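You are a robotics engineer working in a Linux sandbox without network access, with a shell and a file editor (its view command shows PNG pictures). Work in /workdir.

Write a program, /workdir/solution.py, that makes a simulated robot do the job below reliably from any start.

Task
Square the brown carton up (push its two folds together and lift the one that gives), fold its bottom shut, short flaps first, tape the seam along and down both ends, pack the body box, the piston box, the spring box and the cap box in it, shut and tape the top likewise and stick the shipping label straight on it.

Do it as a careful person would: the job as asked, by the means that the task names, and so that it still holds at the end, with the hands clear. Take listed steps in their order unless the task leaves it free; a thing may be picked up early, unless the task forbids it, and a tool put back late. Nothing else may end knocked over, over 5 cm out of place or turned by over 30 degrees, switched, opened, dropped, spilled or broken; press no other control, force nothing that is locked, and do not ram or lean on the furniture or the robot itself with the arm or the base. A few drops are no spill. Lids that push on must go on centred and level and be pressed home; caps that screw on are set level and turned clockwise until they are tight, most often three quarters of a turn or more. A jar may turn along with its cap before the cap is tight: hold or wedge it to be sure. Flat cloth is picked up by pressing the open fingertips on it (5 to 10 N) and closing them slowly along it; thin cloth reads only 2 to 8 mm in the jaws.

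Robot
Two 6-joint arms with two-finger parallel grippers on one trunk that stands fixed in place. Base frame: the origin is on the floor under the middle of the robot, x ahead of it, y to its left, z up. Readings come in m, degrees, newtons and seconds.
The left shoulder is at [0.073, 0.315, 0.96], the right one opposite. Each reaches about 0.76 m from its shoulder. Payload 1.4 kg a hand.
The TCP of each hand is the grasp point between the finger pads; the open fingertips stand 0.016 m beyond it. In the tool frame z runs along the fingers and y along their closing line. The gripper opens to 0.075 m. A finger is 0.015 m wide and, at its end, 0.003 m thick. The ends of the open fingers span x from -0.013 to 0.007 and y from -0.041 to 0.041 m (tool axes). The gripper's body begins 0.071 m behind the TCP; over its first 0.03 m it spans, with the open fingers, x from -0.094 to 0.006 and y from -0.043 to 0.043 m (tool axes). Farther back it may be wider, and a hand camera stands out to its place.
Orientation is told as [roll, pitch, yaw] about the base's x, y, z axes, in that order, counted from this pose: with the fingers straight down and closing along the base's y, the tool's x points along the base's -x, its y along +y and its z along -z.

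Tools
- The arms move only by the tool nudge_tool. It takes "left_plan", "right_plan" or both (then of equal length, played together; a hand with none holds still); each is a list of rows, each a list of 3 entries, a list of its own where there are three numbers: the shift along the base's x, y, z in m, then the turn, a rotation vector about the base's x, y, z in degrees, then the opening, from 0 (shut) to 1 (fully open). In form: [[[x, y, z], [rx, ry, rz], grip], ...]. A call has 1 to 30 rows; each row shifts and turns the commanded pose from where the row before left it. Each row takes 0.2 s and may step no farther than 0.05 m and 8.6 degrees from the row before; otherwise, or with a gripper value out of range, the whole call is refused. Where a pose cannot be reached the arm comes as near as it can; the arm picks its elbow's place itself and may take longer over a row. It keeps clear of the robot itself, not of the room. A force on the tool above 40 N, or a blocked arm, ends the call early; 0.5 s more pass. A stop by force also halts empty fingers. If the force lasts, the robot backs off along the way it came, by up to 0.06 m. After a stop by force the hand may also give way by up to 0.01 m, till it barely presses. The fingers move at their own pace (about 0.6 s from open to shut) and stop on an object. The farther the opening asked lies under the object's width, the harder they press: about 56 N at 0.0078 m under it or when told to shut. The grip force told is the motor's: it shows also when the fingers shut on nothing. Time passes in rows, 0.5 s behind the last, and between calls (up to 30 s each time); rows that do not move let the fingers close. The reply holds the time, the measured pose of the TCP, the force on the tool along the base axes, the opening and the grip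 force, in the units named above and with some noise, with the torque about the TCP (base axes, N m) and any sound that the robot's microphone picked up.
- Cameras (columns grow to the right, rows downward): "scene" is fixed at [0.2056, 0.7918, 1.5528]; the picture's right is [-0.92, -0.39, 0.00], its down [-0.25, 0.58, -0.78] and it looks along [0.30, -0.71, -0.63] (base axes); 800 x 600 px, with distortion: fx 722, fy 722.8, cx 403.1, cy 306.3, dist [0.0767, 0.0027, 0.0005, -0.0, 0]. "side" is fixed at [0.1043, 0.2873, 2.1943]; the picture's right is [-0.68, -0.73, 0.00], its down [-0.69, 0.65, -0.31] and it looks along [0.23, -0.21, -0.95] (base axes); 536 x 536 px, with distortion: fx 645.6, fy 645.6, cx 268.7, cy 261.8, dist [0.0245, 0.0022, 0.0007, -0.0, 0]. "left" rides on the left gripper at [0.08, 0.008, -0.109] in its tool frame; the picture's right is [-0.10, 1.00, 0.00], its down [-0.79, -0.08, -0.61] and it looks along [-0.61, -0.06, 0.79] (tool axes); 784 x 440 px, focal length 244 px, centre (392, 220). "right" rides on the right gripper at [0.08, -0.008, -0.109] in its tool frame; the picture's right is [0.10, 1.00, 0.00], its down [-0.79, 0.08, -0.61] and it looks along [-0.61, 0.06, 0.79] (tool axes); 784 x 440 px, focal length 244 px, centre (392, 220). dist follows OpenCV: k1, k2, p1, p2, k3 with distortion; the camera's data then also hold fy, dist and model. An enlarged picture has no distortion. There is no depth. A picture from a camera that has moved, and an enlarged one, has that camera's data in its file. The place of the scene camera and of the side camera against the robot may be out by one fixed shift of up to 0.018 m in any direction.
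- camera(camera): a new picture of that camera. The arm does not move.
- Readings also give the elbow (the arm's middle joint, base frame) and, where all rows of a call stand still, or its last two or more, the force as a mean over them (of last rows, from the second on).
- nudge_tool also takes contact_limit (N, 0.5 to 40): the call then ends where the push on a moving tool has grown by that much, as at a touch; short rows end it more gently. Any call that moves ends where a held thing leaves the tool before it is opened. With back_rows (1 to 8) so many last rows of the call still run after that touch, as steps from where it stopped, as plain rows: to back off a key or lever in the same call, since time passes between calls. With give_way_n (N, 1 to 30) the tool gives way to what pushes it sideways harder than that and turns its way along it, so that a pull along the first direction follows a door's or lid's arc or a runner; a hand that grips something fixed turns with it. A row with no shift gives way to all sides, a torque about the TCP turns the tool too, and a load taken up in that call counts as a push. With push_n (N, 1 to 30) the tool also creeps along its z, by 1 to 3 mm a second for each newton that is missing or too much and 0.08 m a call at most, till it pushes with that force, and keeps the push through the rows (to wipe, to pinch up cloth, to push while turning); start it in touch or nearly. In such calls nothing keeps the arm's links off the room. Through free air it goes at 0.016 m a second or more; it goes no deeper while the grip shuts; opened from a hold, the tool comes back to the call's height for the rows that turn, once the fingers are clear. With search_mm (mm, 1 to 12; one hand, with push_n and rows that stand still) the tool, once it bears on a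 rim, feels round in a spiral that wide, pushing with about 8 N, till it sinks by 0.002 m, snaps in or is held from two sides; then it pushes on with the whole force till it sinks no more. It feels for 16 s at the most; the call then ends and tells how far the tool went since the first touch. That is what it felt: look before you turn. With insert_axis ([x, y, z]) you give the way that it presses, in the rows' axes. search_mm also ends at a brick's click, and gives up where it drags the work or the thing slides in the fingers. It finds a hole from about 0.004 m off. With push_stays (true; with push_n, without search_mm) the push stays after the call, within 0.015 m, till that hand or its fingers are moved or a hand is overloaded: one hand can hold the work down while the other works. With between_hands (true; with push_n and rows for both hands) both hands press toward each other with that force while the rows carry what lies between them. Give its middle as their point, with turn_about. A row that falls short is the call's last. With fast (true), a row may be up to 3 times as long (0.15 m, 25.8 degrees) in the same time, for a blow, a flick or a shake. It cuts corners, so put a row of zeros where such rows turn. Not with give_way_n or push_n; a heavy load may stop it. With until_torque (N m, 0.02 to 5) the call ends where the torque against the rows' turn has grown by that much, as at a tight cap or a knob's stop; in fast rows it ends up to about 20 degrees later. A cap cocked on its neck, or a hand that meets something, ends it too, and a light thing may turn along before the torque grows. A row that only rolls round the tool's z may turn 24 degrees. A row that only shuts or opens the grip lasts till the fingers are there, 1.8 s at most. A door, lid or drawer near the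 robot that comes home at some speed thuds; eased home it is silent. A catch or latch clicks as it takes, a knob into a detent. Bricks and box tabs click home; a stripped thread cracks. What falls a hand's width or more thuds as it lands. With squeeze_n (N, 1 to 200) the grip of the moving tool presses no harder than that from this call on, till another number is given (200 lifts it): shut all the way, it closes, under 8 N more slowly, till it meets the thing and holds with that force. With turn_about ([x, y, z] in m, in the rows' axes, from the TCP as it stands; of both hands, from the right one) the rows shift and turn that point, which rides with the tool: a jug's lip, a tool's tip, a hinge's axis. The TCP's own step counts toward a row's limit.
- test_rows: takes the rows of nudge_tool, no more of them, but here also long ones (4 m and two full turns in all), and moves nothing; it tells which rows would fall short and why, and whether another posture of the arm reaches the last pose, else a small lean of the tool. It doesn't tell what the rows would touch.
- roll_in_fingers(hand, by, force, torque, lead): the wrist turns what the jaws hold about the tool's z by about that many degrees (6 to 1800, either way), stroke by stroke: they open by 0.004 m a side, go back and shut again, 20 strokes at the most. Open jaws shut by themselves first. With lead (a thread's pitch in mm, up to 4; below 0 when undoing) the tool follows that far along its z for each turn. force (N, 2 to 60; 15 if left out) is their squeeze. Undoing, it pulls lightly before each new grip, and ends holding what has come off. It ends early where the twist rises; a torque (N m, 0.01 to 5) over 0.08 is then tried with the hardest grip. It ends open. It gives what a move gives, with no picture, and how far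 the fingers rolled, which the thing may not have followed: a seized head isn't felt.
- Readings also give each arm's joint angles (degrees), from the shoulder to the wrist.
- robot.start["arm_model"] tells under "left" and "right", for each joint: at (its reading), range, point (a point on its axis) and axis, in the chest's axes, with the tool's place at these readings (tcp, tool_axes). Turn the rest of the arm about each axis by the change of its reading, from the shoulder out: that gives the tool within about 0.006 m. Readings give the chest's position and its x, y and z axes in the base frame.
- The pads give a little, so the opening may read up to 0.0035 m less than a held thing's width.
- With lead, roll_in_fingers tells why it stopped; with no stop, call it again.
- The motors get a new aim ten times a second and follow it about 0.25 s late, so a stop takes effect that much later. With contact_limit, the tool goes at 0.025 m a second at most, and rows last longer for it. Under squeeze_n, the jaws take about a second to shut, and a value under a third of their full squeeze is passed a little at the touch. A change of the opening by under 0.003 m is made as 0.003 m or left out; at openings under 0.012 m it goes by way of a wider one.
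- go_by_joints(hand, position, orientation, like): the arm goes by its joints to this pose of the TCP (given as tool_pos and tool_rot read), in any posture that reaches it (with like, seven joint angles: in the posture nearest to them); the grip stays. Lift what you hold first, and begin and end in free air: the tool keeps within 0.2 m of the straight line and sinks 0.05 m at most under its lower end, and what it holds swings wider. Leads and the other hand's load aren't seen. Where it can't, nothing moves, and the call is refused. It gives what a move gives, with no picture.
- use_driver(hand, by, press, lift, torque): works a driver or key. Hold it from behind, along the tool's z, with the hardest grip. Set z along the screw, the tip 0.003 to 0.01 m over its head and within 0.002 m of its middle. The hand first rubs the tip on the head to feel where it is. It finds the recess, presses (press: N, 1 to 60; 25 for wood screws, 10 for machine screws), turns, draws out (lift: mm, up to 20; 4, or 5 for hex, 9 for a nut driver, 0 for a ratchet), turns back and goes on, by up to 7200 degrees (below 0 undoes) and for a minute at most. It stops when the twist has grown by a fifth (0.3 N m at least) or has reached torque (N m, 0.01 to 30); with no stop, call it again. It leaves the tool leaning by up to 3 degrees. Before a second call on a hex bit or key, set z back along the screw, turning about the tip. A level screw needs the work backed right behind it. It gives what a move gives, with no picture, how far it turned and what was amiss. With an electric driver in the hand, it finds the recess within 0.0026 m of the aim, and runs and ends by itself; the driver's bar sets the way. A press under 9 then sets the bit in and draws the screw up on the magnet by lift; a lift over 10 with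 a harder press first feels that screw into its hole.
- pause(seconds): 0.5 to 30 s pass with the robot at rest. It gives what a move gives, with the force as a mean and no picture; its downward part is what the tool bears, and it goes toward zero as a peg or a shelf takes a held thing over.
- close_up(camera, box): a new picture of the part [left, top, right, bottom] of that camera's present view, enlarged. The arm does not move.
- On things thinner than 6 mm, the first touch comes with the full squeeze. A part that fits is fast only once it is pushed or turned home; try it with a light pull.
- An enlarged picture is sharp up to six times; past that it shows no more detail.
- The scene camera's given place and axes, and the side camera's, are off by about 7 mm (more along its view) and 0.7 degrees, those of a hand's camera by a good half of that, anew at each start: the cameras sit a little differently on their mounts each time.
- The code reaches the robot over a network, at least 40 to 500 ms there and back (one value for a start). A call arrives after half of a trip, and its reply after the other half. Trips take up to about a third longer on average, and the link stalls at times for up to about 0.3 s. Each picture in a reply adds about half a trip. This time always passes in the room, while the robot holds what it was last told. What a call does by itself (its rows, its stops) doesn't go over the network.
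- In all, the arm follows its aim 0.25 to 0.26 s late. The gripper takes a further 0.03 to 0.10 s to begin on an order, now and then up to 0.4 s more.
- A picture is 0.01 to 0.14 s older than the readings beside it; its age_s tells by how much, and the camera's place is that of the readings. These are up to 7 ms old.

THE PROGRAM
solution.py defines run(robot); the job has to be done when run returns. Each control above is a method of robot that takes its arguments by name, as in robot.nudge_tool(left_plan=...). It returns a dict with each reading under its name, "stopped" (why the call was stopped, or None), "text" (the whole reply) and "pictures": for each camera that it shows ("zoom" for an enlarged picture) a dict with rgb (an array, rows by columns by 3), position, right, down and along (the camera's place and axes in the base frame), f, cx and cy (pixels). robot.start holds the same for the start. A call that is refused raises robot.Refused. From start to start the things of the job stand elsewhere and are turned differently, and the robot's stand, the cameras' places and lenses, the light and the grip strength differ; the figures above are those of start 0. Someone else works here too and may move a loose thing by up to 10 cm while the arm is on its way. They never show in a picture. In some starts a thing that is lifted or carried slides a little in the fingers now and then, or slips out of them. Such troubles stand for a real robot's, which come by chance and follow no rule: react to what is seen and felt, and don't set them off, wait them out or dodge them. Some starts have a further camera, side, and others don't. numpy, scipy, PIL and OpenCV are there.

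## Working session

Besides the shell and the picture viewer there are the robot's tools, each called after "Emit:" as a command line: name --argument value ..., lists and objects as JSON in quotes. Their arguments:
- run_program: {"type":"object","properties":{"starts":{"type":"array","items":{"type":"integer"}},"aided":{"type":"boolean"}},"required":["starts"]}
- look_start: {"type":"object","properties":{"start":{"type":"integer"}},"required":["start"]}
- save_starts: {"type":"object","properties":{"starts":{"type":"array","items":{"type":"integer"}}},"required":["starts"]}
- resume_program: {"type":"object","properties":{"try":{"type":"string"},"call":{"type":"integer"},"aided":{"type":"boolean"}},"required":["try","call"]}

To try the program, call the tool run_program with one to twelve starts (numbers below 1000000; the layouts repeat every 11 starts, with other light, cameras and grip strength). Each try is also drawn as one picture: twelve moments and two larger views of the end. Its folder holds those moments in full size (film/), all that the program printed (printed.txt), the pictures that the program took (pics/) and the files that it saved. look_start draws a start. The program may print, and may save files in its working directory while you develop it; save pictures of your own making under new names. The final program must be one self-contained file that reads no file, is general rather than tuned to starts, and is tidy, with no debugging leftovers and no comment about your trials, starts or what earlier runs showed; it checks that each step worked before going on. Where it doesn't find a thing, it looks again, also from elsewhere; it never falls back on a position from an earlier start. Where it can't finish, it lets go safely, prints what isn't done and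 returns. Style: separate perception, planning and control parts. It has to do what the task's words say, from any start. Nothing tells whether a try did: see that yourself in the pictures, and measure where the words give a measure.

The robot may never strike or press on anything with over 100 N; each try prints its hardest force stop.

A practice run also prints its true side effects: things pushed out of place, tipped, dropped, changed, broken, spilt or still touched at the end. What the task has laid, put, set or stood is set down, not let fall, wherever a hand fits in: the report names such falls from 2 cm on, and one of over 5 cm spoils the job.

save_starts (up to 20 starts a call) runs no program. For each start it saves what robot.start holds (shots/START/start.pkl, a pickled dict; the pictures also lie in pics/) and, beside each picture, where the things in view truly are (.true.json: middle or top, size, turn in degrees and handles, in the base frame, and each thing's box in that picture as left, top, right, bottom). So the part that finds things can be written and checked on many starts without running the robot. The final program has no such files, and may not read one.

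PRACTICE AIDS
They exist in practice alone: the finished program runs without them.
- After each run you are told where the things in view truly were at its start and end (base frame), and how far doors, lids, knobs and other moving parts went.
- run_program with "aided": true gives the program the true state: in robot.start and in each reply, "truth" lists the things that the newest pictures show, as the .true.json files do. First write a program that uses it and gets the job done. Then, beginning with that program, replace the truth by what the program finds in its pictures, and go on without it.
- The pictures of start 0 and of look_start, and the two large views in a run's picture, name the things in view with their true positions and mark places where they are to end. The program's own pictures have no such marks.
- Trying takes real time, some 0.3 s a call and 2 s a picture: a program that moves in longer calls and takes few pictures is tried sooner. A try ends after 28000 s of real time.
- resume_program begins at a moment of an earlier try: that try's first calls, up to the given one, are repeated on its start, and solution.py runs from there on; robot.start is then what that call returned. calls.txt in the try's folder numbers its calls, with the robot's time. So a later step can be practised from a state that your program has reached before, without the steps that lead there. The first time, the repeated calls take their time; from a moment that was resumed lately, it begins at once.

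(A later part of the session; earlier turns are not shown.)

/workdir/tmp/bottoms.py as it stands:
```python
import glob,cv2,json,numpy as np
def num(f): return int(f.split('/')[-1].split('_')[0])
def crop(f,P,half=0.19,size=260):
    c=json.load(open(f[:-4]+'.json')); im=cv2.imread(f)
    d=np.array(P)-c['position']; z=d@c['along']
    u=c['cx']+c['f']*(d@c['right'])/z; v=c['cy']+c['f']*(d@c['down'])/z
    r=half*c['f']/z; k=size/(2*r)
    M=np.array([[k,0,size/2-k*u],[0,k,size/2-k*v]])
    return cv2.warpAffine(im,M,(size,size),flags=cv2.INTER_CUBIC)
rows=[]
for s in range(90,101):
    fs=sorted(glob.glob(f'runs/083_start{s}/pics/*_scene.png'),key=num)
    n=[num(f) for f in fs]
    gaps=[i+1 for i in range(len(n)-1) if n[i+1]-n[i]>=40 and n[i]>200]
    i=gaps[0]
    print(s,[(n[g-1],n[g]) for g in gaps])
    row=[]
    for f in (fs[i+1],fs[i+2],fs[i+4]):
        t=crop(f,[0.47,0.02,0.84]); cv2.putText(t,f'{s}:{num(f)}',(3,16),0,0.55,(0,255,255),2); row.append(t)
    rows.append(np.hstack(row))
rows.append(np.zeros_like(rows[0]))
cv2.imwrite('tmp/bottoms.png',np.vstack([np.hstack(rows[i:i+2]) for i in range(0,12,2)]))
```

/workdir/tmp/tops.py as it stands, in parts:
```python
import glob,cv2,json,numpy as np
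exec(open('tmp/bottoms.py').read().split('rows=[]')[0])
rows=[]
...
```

Emit:
run_program --starts '[90,91,94,99]'

```text
start 90: the program crashed; ended at 1439 s after 794 calls; force stops 0; side effects: none; picture: runs/084_start90/film.png
truly, at the start (base frame, m): brown carton middle [0.398, 0.115, 0.742], turned -84.0 degrees; body box middle [0.329, 0.384, 0.762], turned -89.0 degrees; brown carton inside top [0.356, 0.111, 0.818], turned -84.0 degrees; piston box middle [0.328, 0.296, 0.762], turned -94.0 degrees; spring box middle [0.451, 0.382, 0.762], turned -92.0 degrees; cap box middle [0.45, 0.294, 0.762], turned -88.0 degrees; shipping label middle [0.331, -0.387, 0.815], turned -80.0 degrees; brown carton back bottom flap middle [0.328, -0.043, 0.751], turned to 0.0 degrees (shut 90.0, open 0.0); brown carton back wall middle [0.414, -0.034, 0.751], turned to 178.0 degrees (shut 90.0, open 0.0); brown carton front bottom flap middle [0.312, 0.106, 0.742], turned to 0.0 degrees (shut 90.0, open 0.0); grey goods tray middle [0.39, 0.339, 0.745], turned -91.0 degrees; brown carton left bottom flap middle [0.313, 0.137, 0.748], turned to 0.0 degrees (shut 90.0, open 0.0); brown carton left wall middle [0.395, 0.145, 0.748], turned to 2.0 degrees (shut 90.0, open 0.0); brown carton back top flap middle [0.499, -0.024, 0.751], turned to 0.0 degrees (shut 90.0, open 0.0); red tape gun middle [0.423, -0.217, 0.769], turned 1.0 degrees; brown carton left top flap middle [0.477, 0.154, 0.748], turned to 0.0 degrees (shut 90.0, open 0.0)
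truly, at the end (base frame, m): brown carton middle [0.475, -0.068, 0.79], turned -163.0 degrees; body box middle [0.495, 0.058, 0.764], turned 107.0 degrees; piston box middle [0.514, -0.009, 0.764], turned 104.0 degrees; spring box middle [0.397, 0.031, 0.764], turned -73.0 degrees; cap box middle [0.421, -0.032, 0.764], turned -65.0 degrees; shipping label middle [0.461, -0.025, 0.84], turned -73.0 degrees; red tape gun middle [0.359, -0.161, 0.769], turned -39.0 degrees; brown carton right wall middle [0.351, -0.025, 0.79], turned to 90.3 degrees (shut 90.0, open 0.0); brown carton right top flap middle [0.388, -0.014, 0.834], turned to 89.8 degrees (shut 90.0, open 0.0); brown carton front top flap middle [0.464, -0.031, 0.838], turned to 90.1 degrees (shut 90.0, open 0.0); brown carton front bottom flap middle [0.464, -0.031, 0.742], turned to 90.0 degrees (shut 90.0, open 0.0); brown carton back top flap middle [0.443, 0.043, 0.838], turned to 90.0 degrees (shut 90.0, open 0.0); brown carton back bottom flap middle [0.443, 0.043, 0.742], turned to 90.0 degrees (shut 90.0, open 0.0); brown carton back wall middle [0.431, 0.079, 0.79], turned to 89.7 degrees (shut 90.0, open 0.0); label feeder middle [0.357, -0.382, 0.777], turned -80.0 degrees; brown carton left top flap middle [0.519, 0.026, 0.834], turned to 89.8 degrees (shut 90.0, open 0.0)
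truly, parts that move: brown carton back bottom flap turns from 90 (shut) to 0 (open) degrees: 0 at the start, -8.2 to 90.3 on the way, 90 at the end; brown carton back wall turns from 90 (shut) to 0 (open) degrees: 178 at the start, 45 to 178 on the way, 89.7 at the end; brown carton front bottom flap turns from 90 (shut) to 0 (open) degrees: 0 at the start, -2.4 to 90.3 on the way, 90 at the end; brown carton left bottom flap turns from 90 (shut) to 0 (open) degrees: 0 at the start, 0 to 144 on the way, 89.7 at the end; brown carton left wall turns from 90 (shut) to 0 (open) degrees: 2 at the start, 2 to 123.2 on the way, 90.2 at the end; brown carton back top flap turns from 90 (shut) to 0 (open) degrees: 0 at the start, -1.9 to 90.3 on the way, 90 at the end; brown carton left top flap turns from 90 (shut) to 0 (open) degrees: 0 at the start, -5.3 to 132.4 on the way, 89.8 at the end; brown carton front top flap turns from 90 (shut) to 0 (open) degrees: 0 at the start, -0.5 to 90.3 on the way, 90.1 at the end
Traceback (most recent call last):
  File "solution.py", line 3094, in run
    _job(_NoSide(robot))
    ~~~~^^^^^^^^^^^^^^^^
  File "solution.py", line 3058, in run
    step()
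    ~~~~^^
  File "solution.py", line 2334, in put_gun_back
    self.attempt(self.move_gun, grasp, world.gun_home)
    ~~~~~~~~~~~~^^^^^^^^^^^^^^^^^^^^^^^^^^^^^^^^^^^^^^
  File "solution.py", line 2176, in attempt
    return step(*args)
  File "solution.py", line 2312, in move_gun
    self.take_gun(grasp)
    ~~~~~~~~~~~~~^^^^^^^
  File "solution.py", line 2284, in take_gun
    self.close_in('gun', lambda: arms.travel(world.room(), right=(world.gun * grasp).shifted(0.075 * Z), grips={'right': GUN_GRIP}), 0.012)
    ~~~~~~~~~~~~~^^^^^^^^^^^^^^^^^^^^^^^^^^^^^^^^^^^^^^^^^^^^^^^^^^^^^^^^^^^^^^^^^^^^^^^^^^^^^^^^^^^^^^^^^^^^^^^^^^^^^^^^^^^^^^^^^^^^^^^^^^
  File "solution.py", line 2263, in close_in
    self.find(name)
    ~~~~~~~~~^^^^^^
  File "solution.py", line 2244, in find
    if self.eyes.follow(name, *states):
       ~~~~~~~~~~~~~~~~^^^^^^^^^^^^^^^
  File "solution.py", line 952, in follow
    world, views = self.world, views or self.look(name)
                                        ~~~~~~~~~^^^^^^
  File "solution.py", line 880, in look
    return self.take(*names)
           ~~~~~~~~~^^^^^^^^
  File "solution.py", line 869, in take
    return [self.cameras.take(self.arms, name) for name in names]
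            ~~~~~~~~~~~~~~~~~^^^^^^^^^^^^^^^^^
  File "solution.py", line 815, in take
    view = View(name, arms.picture(name), np.vstack([arms.spheres(hand) for hand in SIDE]), self.white.get(name))
                      ~~~~~~~~~~~~^^^^^^
  File "solution.py", line 2143, in picture
    reply = self.robot.camera(camera=camera) if box is None else self.robot.close_up(camera=camera, box=[int(v) for v in box])
            ~~~~~~~~~~~~~~~~~^^^^^^^^^^^^^^^
  File "solution.py", line 3087, in call
    raise RuntimeError('test time limit after %d calls' % self._calls)
RuntimeError: test time limit after 795 calls

start 91: the program ran to its end; ended at 722 s after 424 calls; force stops 0; side effects: none; picture: runs/084_start91/film.png
truly, at the start (base frame, m): brown carton middle [0.42, 0.167, 0.742], turned -78.0 degrees; body box middle [0.387, 0.437, 0.762], turned -88.0 degrees; brown carton inside top [0.379, 0.158, 0.818], turned -78.0 degrees; piston box middle [0.387, 0.349, 0.762], turned -93.0 degrees; spring box middle [0.509, 0.437, 0.762], turned -91.0 degrees; cap box middle [0.509, 0.349, 0.762], turned -87.0 degrees; shipping label middle [0.422, -0.337, 0.815], turned -97.0 degrees; brown carton back bottom flap middle [0.367, 0.002, 0.751], turned to 0.0 degrees (shut 90.0, open 0.0); grey goods tray middle [0.448, 0.393, 0.745], turned -90.0 degrees; brown carton front bottom flap middle [0.336, 0.149, 0.742], turned to 0.0 degrees (shut 90.0, open 0.0); brown carton left bottom flap middle [0.333, 0.179, 0.748], turned to 0.0 degrees (shut 90.0, open 0.0); brown carton left wall middle [0.414, 0.196, 0.748], turned to 2.0 degrees (shut 90.0, open 0.0); brown carton back wall middle [0.451, 0.02, 0.751], turned to 178.0 degrees (shut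 90.0, open 0.0); brown carton left top flap middle [0.494, 0.213, 0.748], turned to 0.0 degrees (shut 90.0, open 0.0); brown carton front top flap middle [0.504, 0.185, 0.742], turned to 0.0 degrees (shut 90.0, open 0.0); red tape gun middle [0.461, -0.164, 0.769], turned -3.0 degrees
truly, at the end (base frame, m): brown carton middle [0.564, 0.018, 0.864], turned 25.0 degrees; body box middle [0.387, 0.437, 0.762], turned -88.0 degrees; brown carton inside top [0.532, 0.087, 0.906], turned 25.0 degrees; piston box middle [0.387, 0.349, 0.762], turned -93.0 degrees; spring box middle [0.509, 0.437, 0.762], turned -91.0 degrees; cap box middle [0.509, 0.349, 0.762], turned -87.0 degrees; shipping label middle [0.422, -0.337, 0.815], turned -97.0 degrees; label feeder middle [0.448, -0.34, 0.777], turned -97.0 degrees; red tape gun middle [0.363, -0.217, 0.769], turned -179.0 degrees; grey goods tray middle [0.448, 0.393, 0.745], turned -90.0 degrees; brown carton back wall middle [0.504, 0.159, 0.864], turned to 91.8 degrees (shut 90.0, open 0.0); brown carton back bottom flap middle [0.52, 0.124, 0.912], turned to 90.2 degrees (shut 90.0, open 0.0); brown carton left bottom flap middle [0.472, 0.059, 0.908], turned to 90.0 degrees (shut 90.0, open 0.0); brown carton left wall middle [0.437, 0.044, 0.864], turned to 88.2 degrees (shut 90.0, open 0.0); brown carton back top flap middle [0.504, 0.158, 0.778], turned to 1.7 degrees (shut 90.0, open 0.0); brown carton right bottom flap middle [0.596, 0.118, 0.908], turned to 90.0 degrees (shut 90.0, open 0.0)
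truly, parts that move: brown carton back bottom flap turns from 90 (shut) to 0 (open) degrees: 0 at the start, -7.2 to 90.3 on the way, 90.2 at the end; brown carton front bottom flap turns from 90 (shut) to 0 (open) degrees: 0 at the start, -2.7 to 90.3 on the way, 90.3 at the end; brown carton left bottom flap turns from 90 (shut) to 0 (open) degrees: 0 at the start, 0 to 144.1 on the way, 90 at the end; brown carton left wall turns from 90 (shut) to 0 (open) degrees: 2 at the start, 2 to 131.7 on the way, 88.2 at the end; brown carton back wall turns from 90 (shut) to 0 (open) degrees: 178 at the start, 48.3 to 178 on the way, 91.8 at the end; brown carton left top flap turns from 90 (shut) to 0 (open) degrees: 0 at the start, 0 to 0 on the way, -0 at the end; brown carton front top flap turns from 90 (shut) to 0 (open) degrees: 0 at the start, -0.9 to 3.6 on the way, 0.7 at the end; brown carton right bottom flap turns from 90 (shut) to 0 (open) degrees: -0 at the start, -0 to 139.7 on the way, 90 at the end
Trying again: the roller has left its way
Trying again: the roller has left its way
Trying again: there is no free way for the arms
Cannot go on: there is no free way for the arms
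Not done: shutting and taping the bottom; turning the carton over; packing the boxes; shutting and taping the top; sticking the label on; putting the tape gun back; taking the hands away

start 94: the program ran to its end; ended at 1387 s after 823 calls; force stops 0; side effects: none; picture: runs/084_start94/film.png
truly, at the start (base frame, m): body box middle [0.337, 0.437, 0.762], turned -88.0 degrees; brown carton inside top [0.361, 0.165, 0.818], turned -90.0 degrees; piston box middle [0.337, 0.349, 0.762], turned -93.0 degrees; spring box middle [0.459, 0.437, 0.762], turned -91.0 degrees; cap box middle [0.459, 0.349, 0.762], turned -87.0 degrees; shipping label middle [0.377, -0.33, 0.815], turned -90.0 degrees; brown carton back bottom flap middle [0.317, 0.015, 0.751], turned to 0.0 degrees (shut 90.0, open 0.0); brown carton right bottom flap middle [0.321, -0.015, 0.744], turned to -0.0 degrees (shut 90.0, open 0.0); brown carton back wall middle [0.403, 0.015, 0.751], turned to 178.0 degrees (shut 90.0, open 0.0); brown carton right wall middle [0.403, -0.015, 0.744], turned to 2.0 degrees (shut 90.0, open 0.0); brown carton front bottom flap middle [0.317, 0.165, 0.742], turned to 0.0 degrees (shut 90.0, open 0.0); brown carton left bottom flap middle [0.321, 0.195, 0.748], turned to 0.0 degrees (shut 90.0, open 0.0); brown carton left wall middle [0.403, 0.195, 0.748], turned to 2.0 degrees (shut 90.0, open 0.0); brown carton back top flap middle [0.49, 0.015, 0.751], turned to 0.0 degrees (shut 90.0, open 0.0); brown carton right top flap middle [0.486, -0.015, 0.744], turned to -0.0 degrees (shut 90.0, open 0.0); grey goods tray middle [0.398, 0.393, 0.745], turned -90.0 degrees
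truly, at the end (base frame, m): brown carton middle [0.466, -0.058, 0.79], turned 171.0 degrees; body box middle [0.529, 0.049, 0.764], turned 88.0 degrees; spring box middle [0.434, 0.067, 0.764], turned -101.0 degrees; cap box middle [0.431, 0.0, 0.764], turned -93.0 degrees; shipping label middle [0.478, -0.013, 0.84], turned -99.0 degrees; label feeder middle [0.403, -0.33, 0.777], turned -90.0 degrees; grey goods tray middle [0.398, 0.393, 0.745], turned -90.0 degrees; red tape gun middle [0.447, -0.185, 0.769], turned 0.0 degrees; brown carton right top flap middle [0.41, 0.029, 0.834], turned to 89.8 degrees (shut 90.0, open 0.0); brown carton back top flap middle [0.484, 0.057, 0.838], turned to 90.0 degrees (shut 90.0, open 0.0); brown carton back wall middle [0.49, 0.094, 0.79], turned to 90.1 degrees (shut 90.0, open 0.0); brown carton right wall middle [0.373, 0.035, 0.79], turned to 89.9 degrees (shut 90.0, open 0.0); blue t-shirt middle [0.602, -0.419, 0.78], its own corners (two of the hem, then the upper outer ends) [[0.646, -0.478, 0.745], [0.598, -0.442, 0.745], [0.609, -0.32, 0.745], [0.685, -0.458, 0.745]], the middle of its top edge [0.595, -0.394, 0.801], 17% lying open; shirt basket middle [0.6, -0.415, 0.765], turned -90.0 degrees; brown carton front top flap middle [0.472, -0.02, 0.838], turned to 90.1 degrees (shut 90.0, open 0.0); brown carton back bottom flap middle [0.484, 0.057, 0.742], turned to 90.0 degrees (shut 90.0, open 0.0)
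truly, parts that move: brown carton back bottom flap turns from 90 (shut) to 0 (open) degrees: 0 at the start, -6.9 to 90.3 on the way, 90 at the end; brown carton right bottom flap turns from 90 (shut) to 0 (open) degrees: -0 at the start, -0 to 136.7 on the way, 89.7 at the end; brown carton back wall turns from 90 (shut) to 0 (open) degrees: 178 at the start, 45 to 178 on the way, 90.1 at the end; brown carton right wall turns from 90 (shut) to 0 (open) degrees: 2 at the start, 2 to 135 on the way, 89.9 at the end; brown carton front bottom flap turns from 90 (shut) to 0 (open) degrees: 0 at the start, -2 to 90.3 on the way, 90 at the end; brown carton left bottom flap turns from 90 (shut) to 0 (open) degrees: 0 at the start, 0 to 140 on the way, 89.7 at the end; brown carton left wall turns from 90 (shut) to 0 (open) degrees: 2 at the start, 2 to 123.9 on the way, 89.9 at the end; brown carton back top flap turns from 90 (shut) to 0 (open) degrees: 0 at the start, -1.1 to 90.3 on the way, 90 at the end
The carton is packed, taped and labelled.

start 99: the program ran to its end; ended at 1379 s after 893 calls; force stops 0; side effects: none; picture: runs/084_start99/film.png
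truly, at the start (base frame, m): brown carton middle [0.534, 0.087, 0.742], turned -106.0 degrees; body box middle [0.487, 0.387, 0.762], turned -88.0 degrees; brown carton inside top [0.494, 0.098, 0.818], turned -106.0 degrees; piston box middle [0.487, 0.299, 0.762], turned -93.0 degrees; spring box middle [0.609, 0.387, 0.762], turned -91.0 degrees; cap box middle [0.609, 0.299, 0.762], turned -87.0 degrees; shipping label middle [0.503, -0.382, 0.815], turned -115.0 degrees; brown carton back bottom flap middle [0.41, -0.034, 0.751], turned to 0.0 degrees (shut 90.0, open 0.0); brown carton right bottom flap middle [0.406, -0.064, 0.744], turned to -0.0 degrees (shut 90.0, open 0.0); brown carton back wall middle [0.494, -0.057, 0.751], turned to 178.0 degrees (shut 90.0, open 0.0); brown carton front bottom flap middle [0.451, 0.11, 0.742], turned to 0.0 degrees (shut 90.0, open 0.0); brown carton left bottom flap middle [0.463, 0.138, 0.748], turned to 0.0 degrees (shut 90.0, open 0.0); brown carton back top flap middle [0.577, -0.081, 0.751], turned to 0.0 degrees (shut 90.0, open 0.0); brown carton left wall middle [0.542, 0.116, 0.748], turned to 2.0 degrees (shut 90.0, open 0.0); brown carton front top flap middle [0.617, 0.063, 0.742], turned to 0.0 degrees (shut 90.0, open 0.0); brown carton left top flap middle [0.622, 0.093, 0.748], turned to 0.0 degrees (shut 90.0, open 0.0)
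truly, at the end (base frame, m): brown carton middle [0.569, 0.103, 0.79], turned 1.0 degrees; body box middle [0.525, 0.002, 0.764], turned -82.0 degrees; brown carton inside top [0.571, 0.026, 0.748], turned 1.0 degrees; piston box middle [0.523, 0.073, 0.764], turned -93.0 degrees; spring box middle [0.627, 0.001, 0.764], turned -87.0 degrees; cap box middle [0.62, 0.072, 0.764], turned -82.0 degrees; shipping label middle [0.569, 0.058, 0.84], turned -89.0 degrees; label feeder middle [0.526, -0.393, 0.777], turned -115.0 degrees; grey goods tray middle [0.548, 0.343, 0.745], turned -90.0 degrees; brown carton left top flap middle [0.502, 0.025, 0.834], turned to 89.9 degrees (shut 90.0, open 0.0); red tape gun middle [0.609, -0.219, 0.769], turned -1.0 degrees; brown carton front top flap middle [0.57, 0.065, 0.838], turned to 90.2 degrees (shut 90.0, open 0.0); brown carton left wall middle [0.464, 0.024, 0.79], turned to 89.7 degrees (shut 90.0, open 0.0)
truly, parts that move: brown carton back bottom flap turns from 90 (shut) to 0 (open) degrees: 0 at the start, -4.8 to 90.3 on the way, 90 at the end; brown carton right bottom flap turns from 90 (shut) to 0 (open) degrees: -0 at the start, -0 to 141.7 on the way, 89.7 at the end; brown carton back wall turns from 90 (shut) to 0 (open) degrees: 178 at the start, 45 to 178 on the way, 90.3 at the end; brown carton front bottom flap turns from 90 (shut) to 0 (open) degrees: 0 at the start, -0.1 to 90.3 on the way, 90 at the end; brown carton left bottom flap turns from 90 (shut) to 0 (open) degrees: 0 at the start, 0 to 140.5 on the way, 89.7 at the end; brown carton back top flap turns from 90 (shut) to 0 (open) degrees: 0 at the start, -0.9 to 90.3 on the way, 89.8 at the end; brown carton left wall turns from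 90 (shut) to 0 (open) degrees: 2 at the start, 2 to 135 on the way, 89.7 at the end; brown carton front top flap turns from 90 (shut) to 0 (open) degrees: 0 at the start, -1.5 to 90.3 on the way, 90.2 at the end
Trying again: an arm was stopped on its way (stopped in row 12 (right hand): the held thing left the tool; the commanded pose is now the measured one)
The carton is packed, taped and labelled.
```

```bash
cd /workdir && cp old/final_083.py solution.py && cmp solution.py runs/083_start90/solution.py && echo restored; grep -n "left its way" -B42 -A12 solution.py
```

```text
restored
2788-            arms.move(left=(place * grasp).shifted(0.05 * Z))
2789-            world.goods[name] = place
2790-            self.find(name)
2791-            facing, mark = plan_goods_grasp(world, name, plan.hold)
2792-        self.take_goods(name, goods_grasp(facing, *plan.hold))
2793-        way = [plan.box(share) * plan.grasp for share in np.linspace(0, 1, 7)]
2794-        arms.travel(world.room(), left=way[0].shifted(0.01 * Z))
2795-        before = world.carton
2796-        self.eyes.follow('carton')
2797-        if before.gap(world.carton)[0] > 0.01:
2798-            raise Failed('the carton has moved')
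2799-        try:
2800-            arms.move(left=way[:2], step=0.015)
2801-            arms.settle('left', within=0.002)
2802-            self.check_goods()
2803-            arms.move(left=way[2:], step=0.012)
2804-            self.check_goods()
2805-            self.leave_goods(way[-1], plan.HOVER + 0.002, GOODS_NARROW)
2806-        except Failed:
2807-            arms.move(left=[pose for pose in way[::-1] if pose.p[2] > arms.pose('left').p[2]] + [way[0].shifted(0.01 * Z)], step=0.02)
2808-            raise
2809-        world.goods[name] = plan.rest
2810-        arms.move(left=way[:0:-1], step=0.02)
2811-        self.eyes.follow(name)
2812-        self.eyes.follow('carton')
2813-
2814-    def pack_all(self):
2815-        self.arms.travel(self.world.room(), right=REST['right'])
2816-        for name, quarter in zip(GOODS, itertools.product((1, -1), repeat=2)):
2817-            self.attempt(self.pack, name, quarter, tries=5)
2818-        self.world.goods = {}
2819-
2820-    # Taping
2821-
2822-    def roll(self, plan, *stations, step=0.006, **keys):
2823-        """Lead the roller through stations (place, height, force in the rim's axes). Gives its miss at the last one."""
2824-        way = [(plan.hand(place, height), plan.rim.R @ force) for place, height, force in stations]
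2825-        self.arms.move(right=way, step=step, **keys)
2826-        place = plan.rim.inv() * self.arms.tip('right')
2827-        miss = place - plan.shift - (stations[-1][0], 0, stations[-1][1])
2828-        plan.shift[1] = np.clip(plan.shift[1] - 0.6 * place[1], -0.01, 0.01)
2829-        if np.linalg.norm(miss / (1.5, 1, 1)) > 0.02:
2830:            raise Failed('the roller has left its way')
2831-        return miss
2832-
2833-    def tape_far_end(self, plan):
2834-        """Roll the tape up the far end and on to the top. The roller takes the corner lightly, or it would jump."""
2835-        arms, wall, top, foot = self.arms, -plan.END, plan.TOP, -plan.DROP
2836-        arms.travel(self.world.room(), right=plan.hand(wall - 0.025, foot + 0.03))
2837-        arms.move(right=plan.hand(wall - 0.012, foot), step=0.015)
2838-        arms.settle('right', within=0.002)
2839-        hold, force = arms.goal['left']
2840-        self.roll(plan, (wall, foot, 2 * X))
2841-        arms.heard('rip')
2842-        for press in (4.8, 6.5):
```

View /workdir/runs/084_start91/film.png

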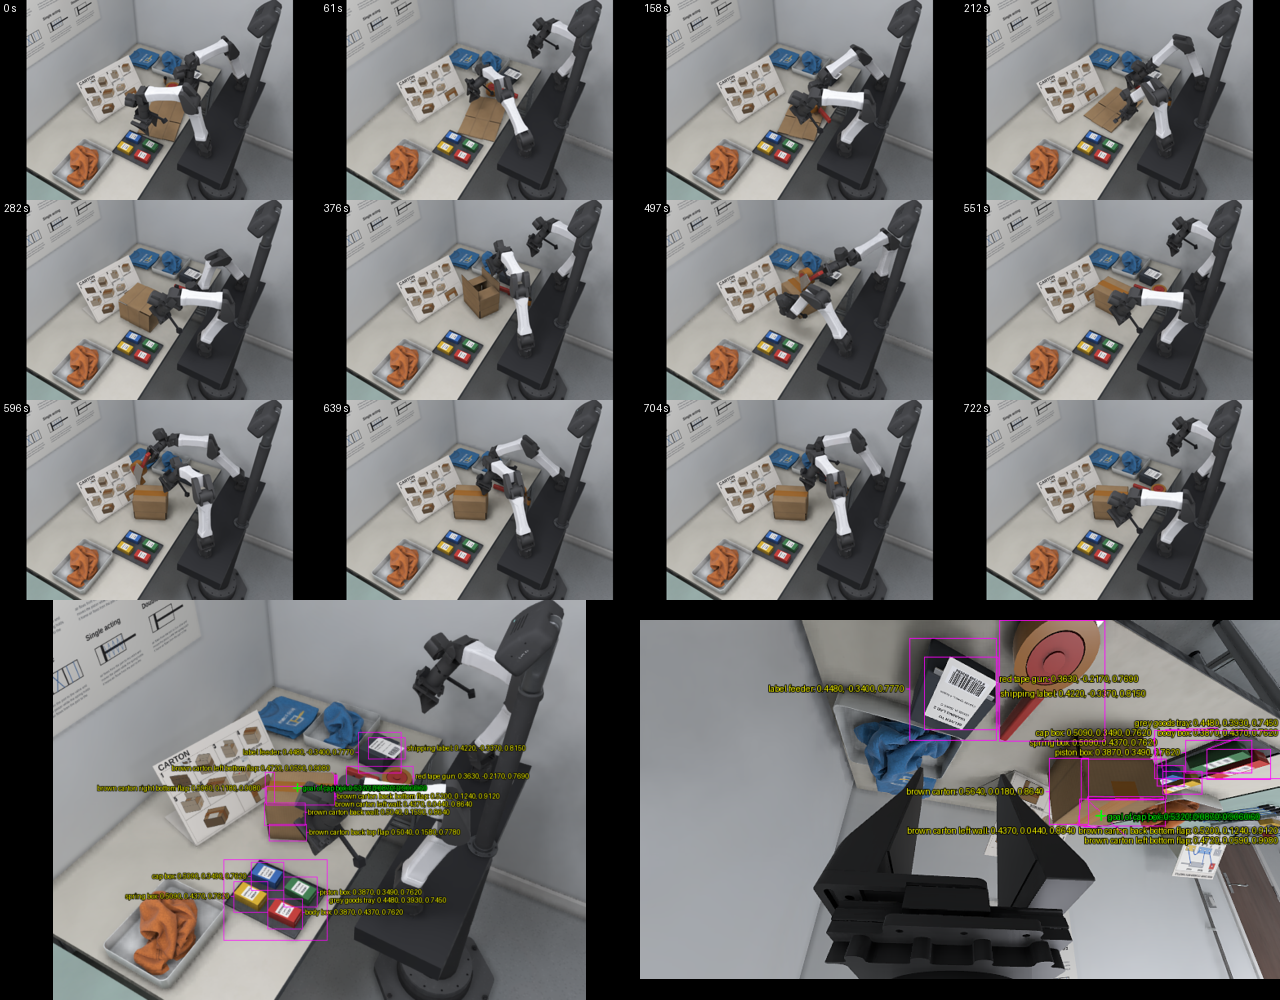

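```bash
cd /workdir && cat > tmp/e84.py <<'E'
import glob,cv2,json,numpy as np
exec(open('tmp/bottoms.py').read().split('rows=[]')[0])
rows=[]
for s in (90,94,99):
    fs=sorted(glob.glob(f'runs/084_start{s}/pics/*_scene.png'),key=num); n=[num(f) for f in fs]
    g=[i+1 for i in range(len(n)-1) if n[i+1]-n[i]>=38 and n[i]>180]
    pick=[fs[g[0]+1],fs[g[0]+4],fs[g[-1]+1],fs[-4],fs[-1]]
    row=[]
    for f in pick:
        t=crop(f,[0.49,0.03,0.82],0.2,300); cv2.putText(t,f'{s}:{num(f)}',(3,16),0,0.55,(0,255,255),2); row.append(t)
    rows.append(np.hstack(row))
cv2.imwrite('tmp/e84.png',np.vstack(rows))
E
python tmp/e84.py; cmp solution.py old/final_083.py && python -c "import solution; print('final in place')"
```

```text
final in place
```

View /workdir/tmp/e84.png

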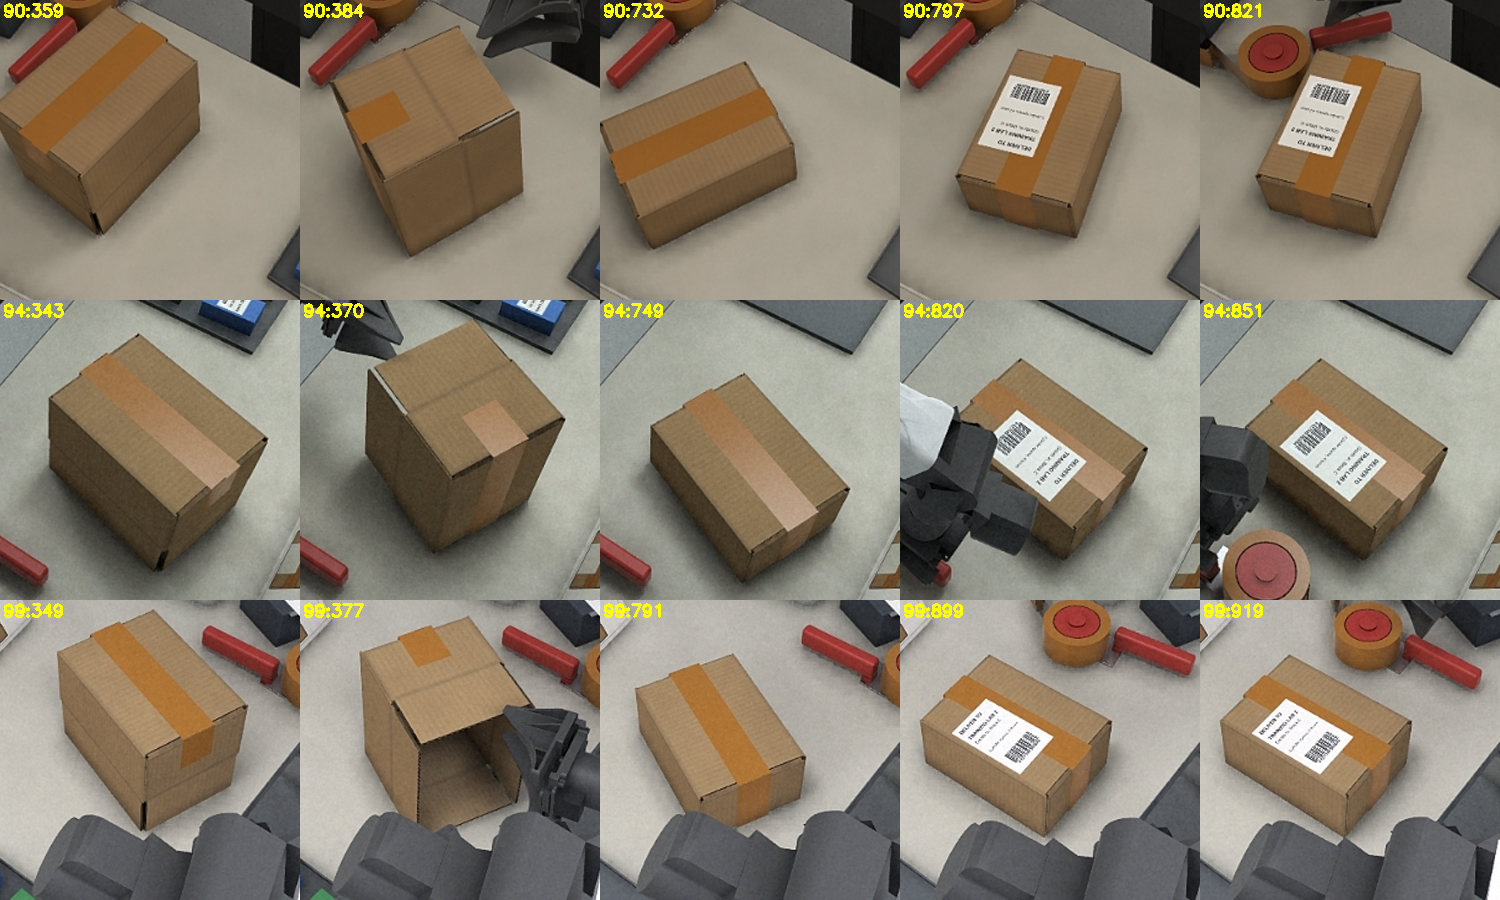

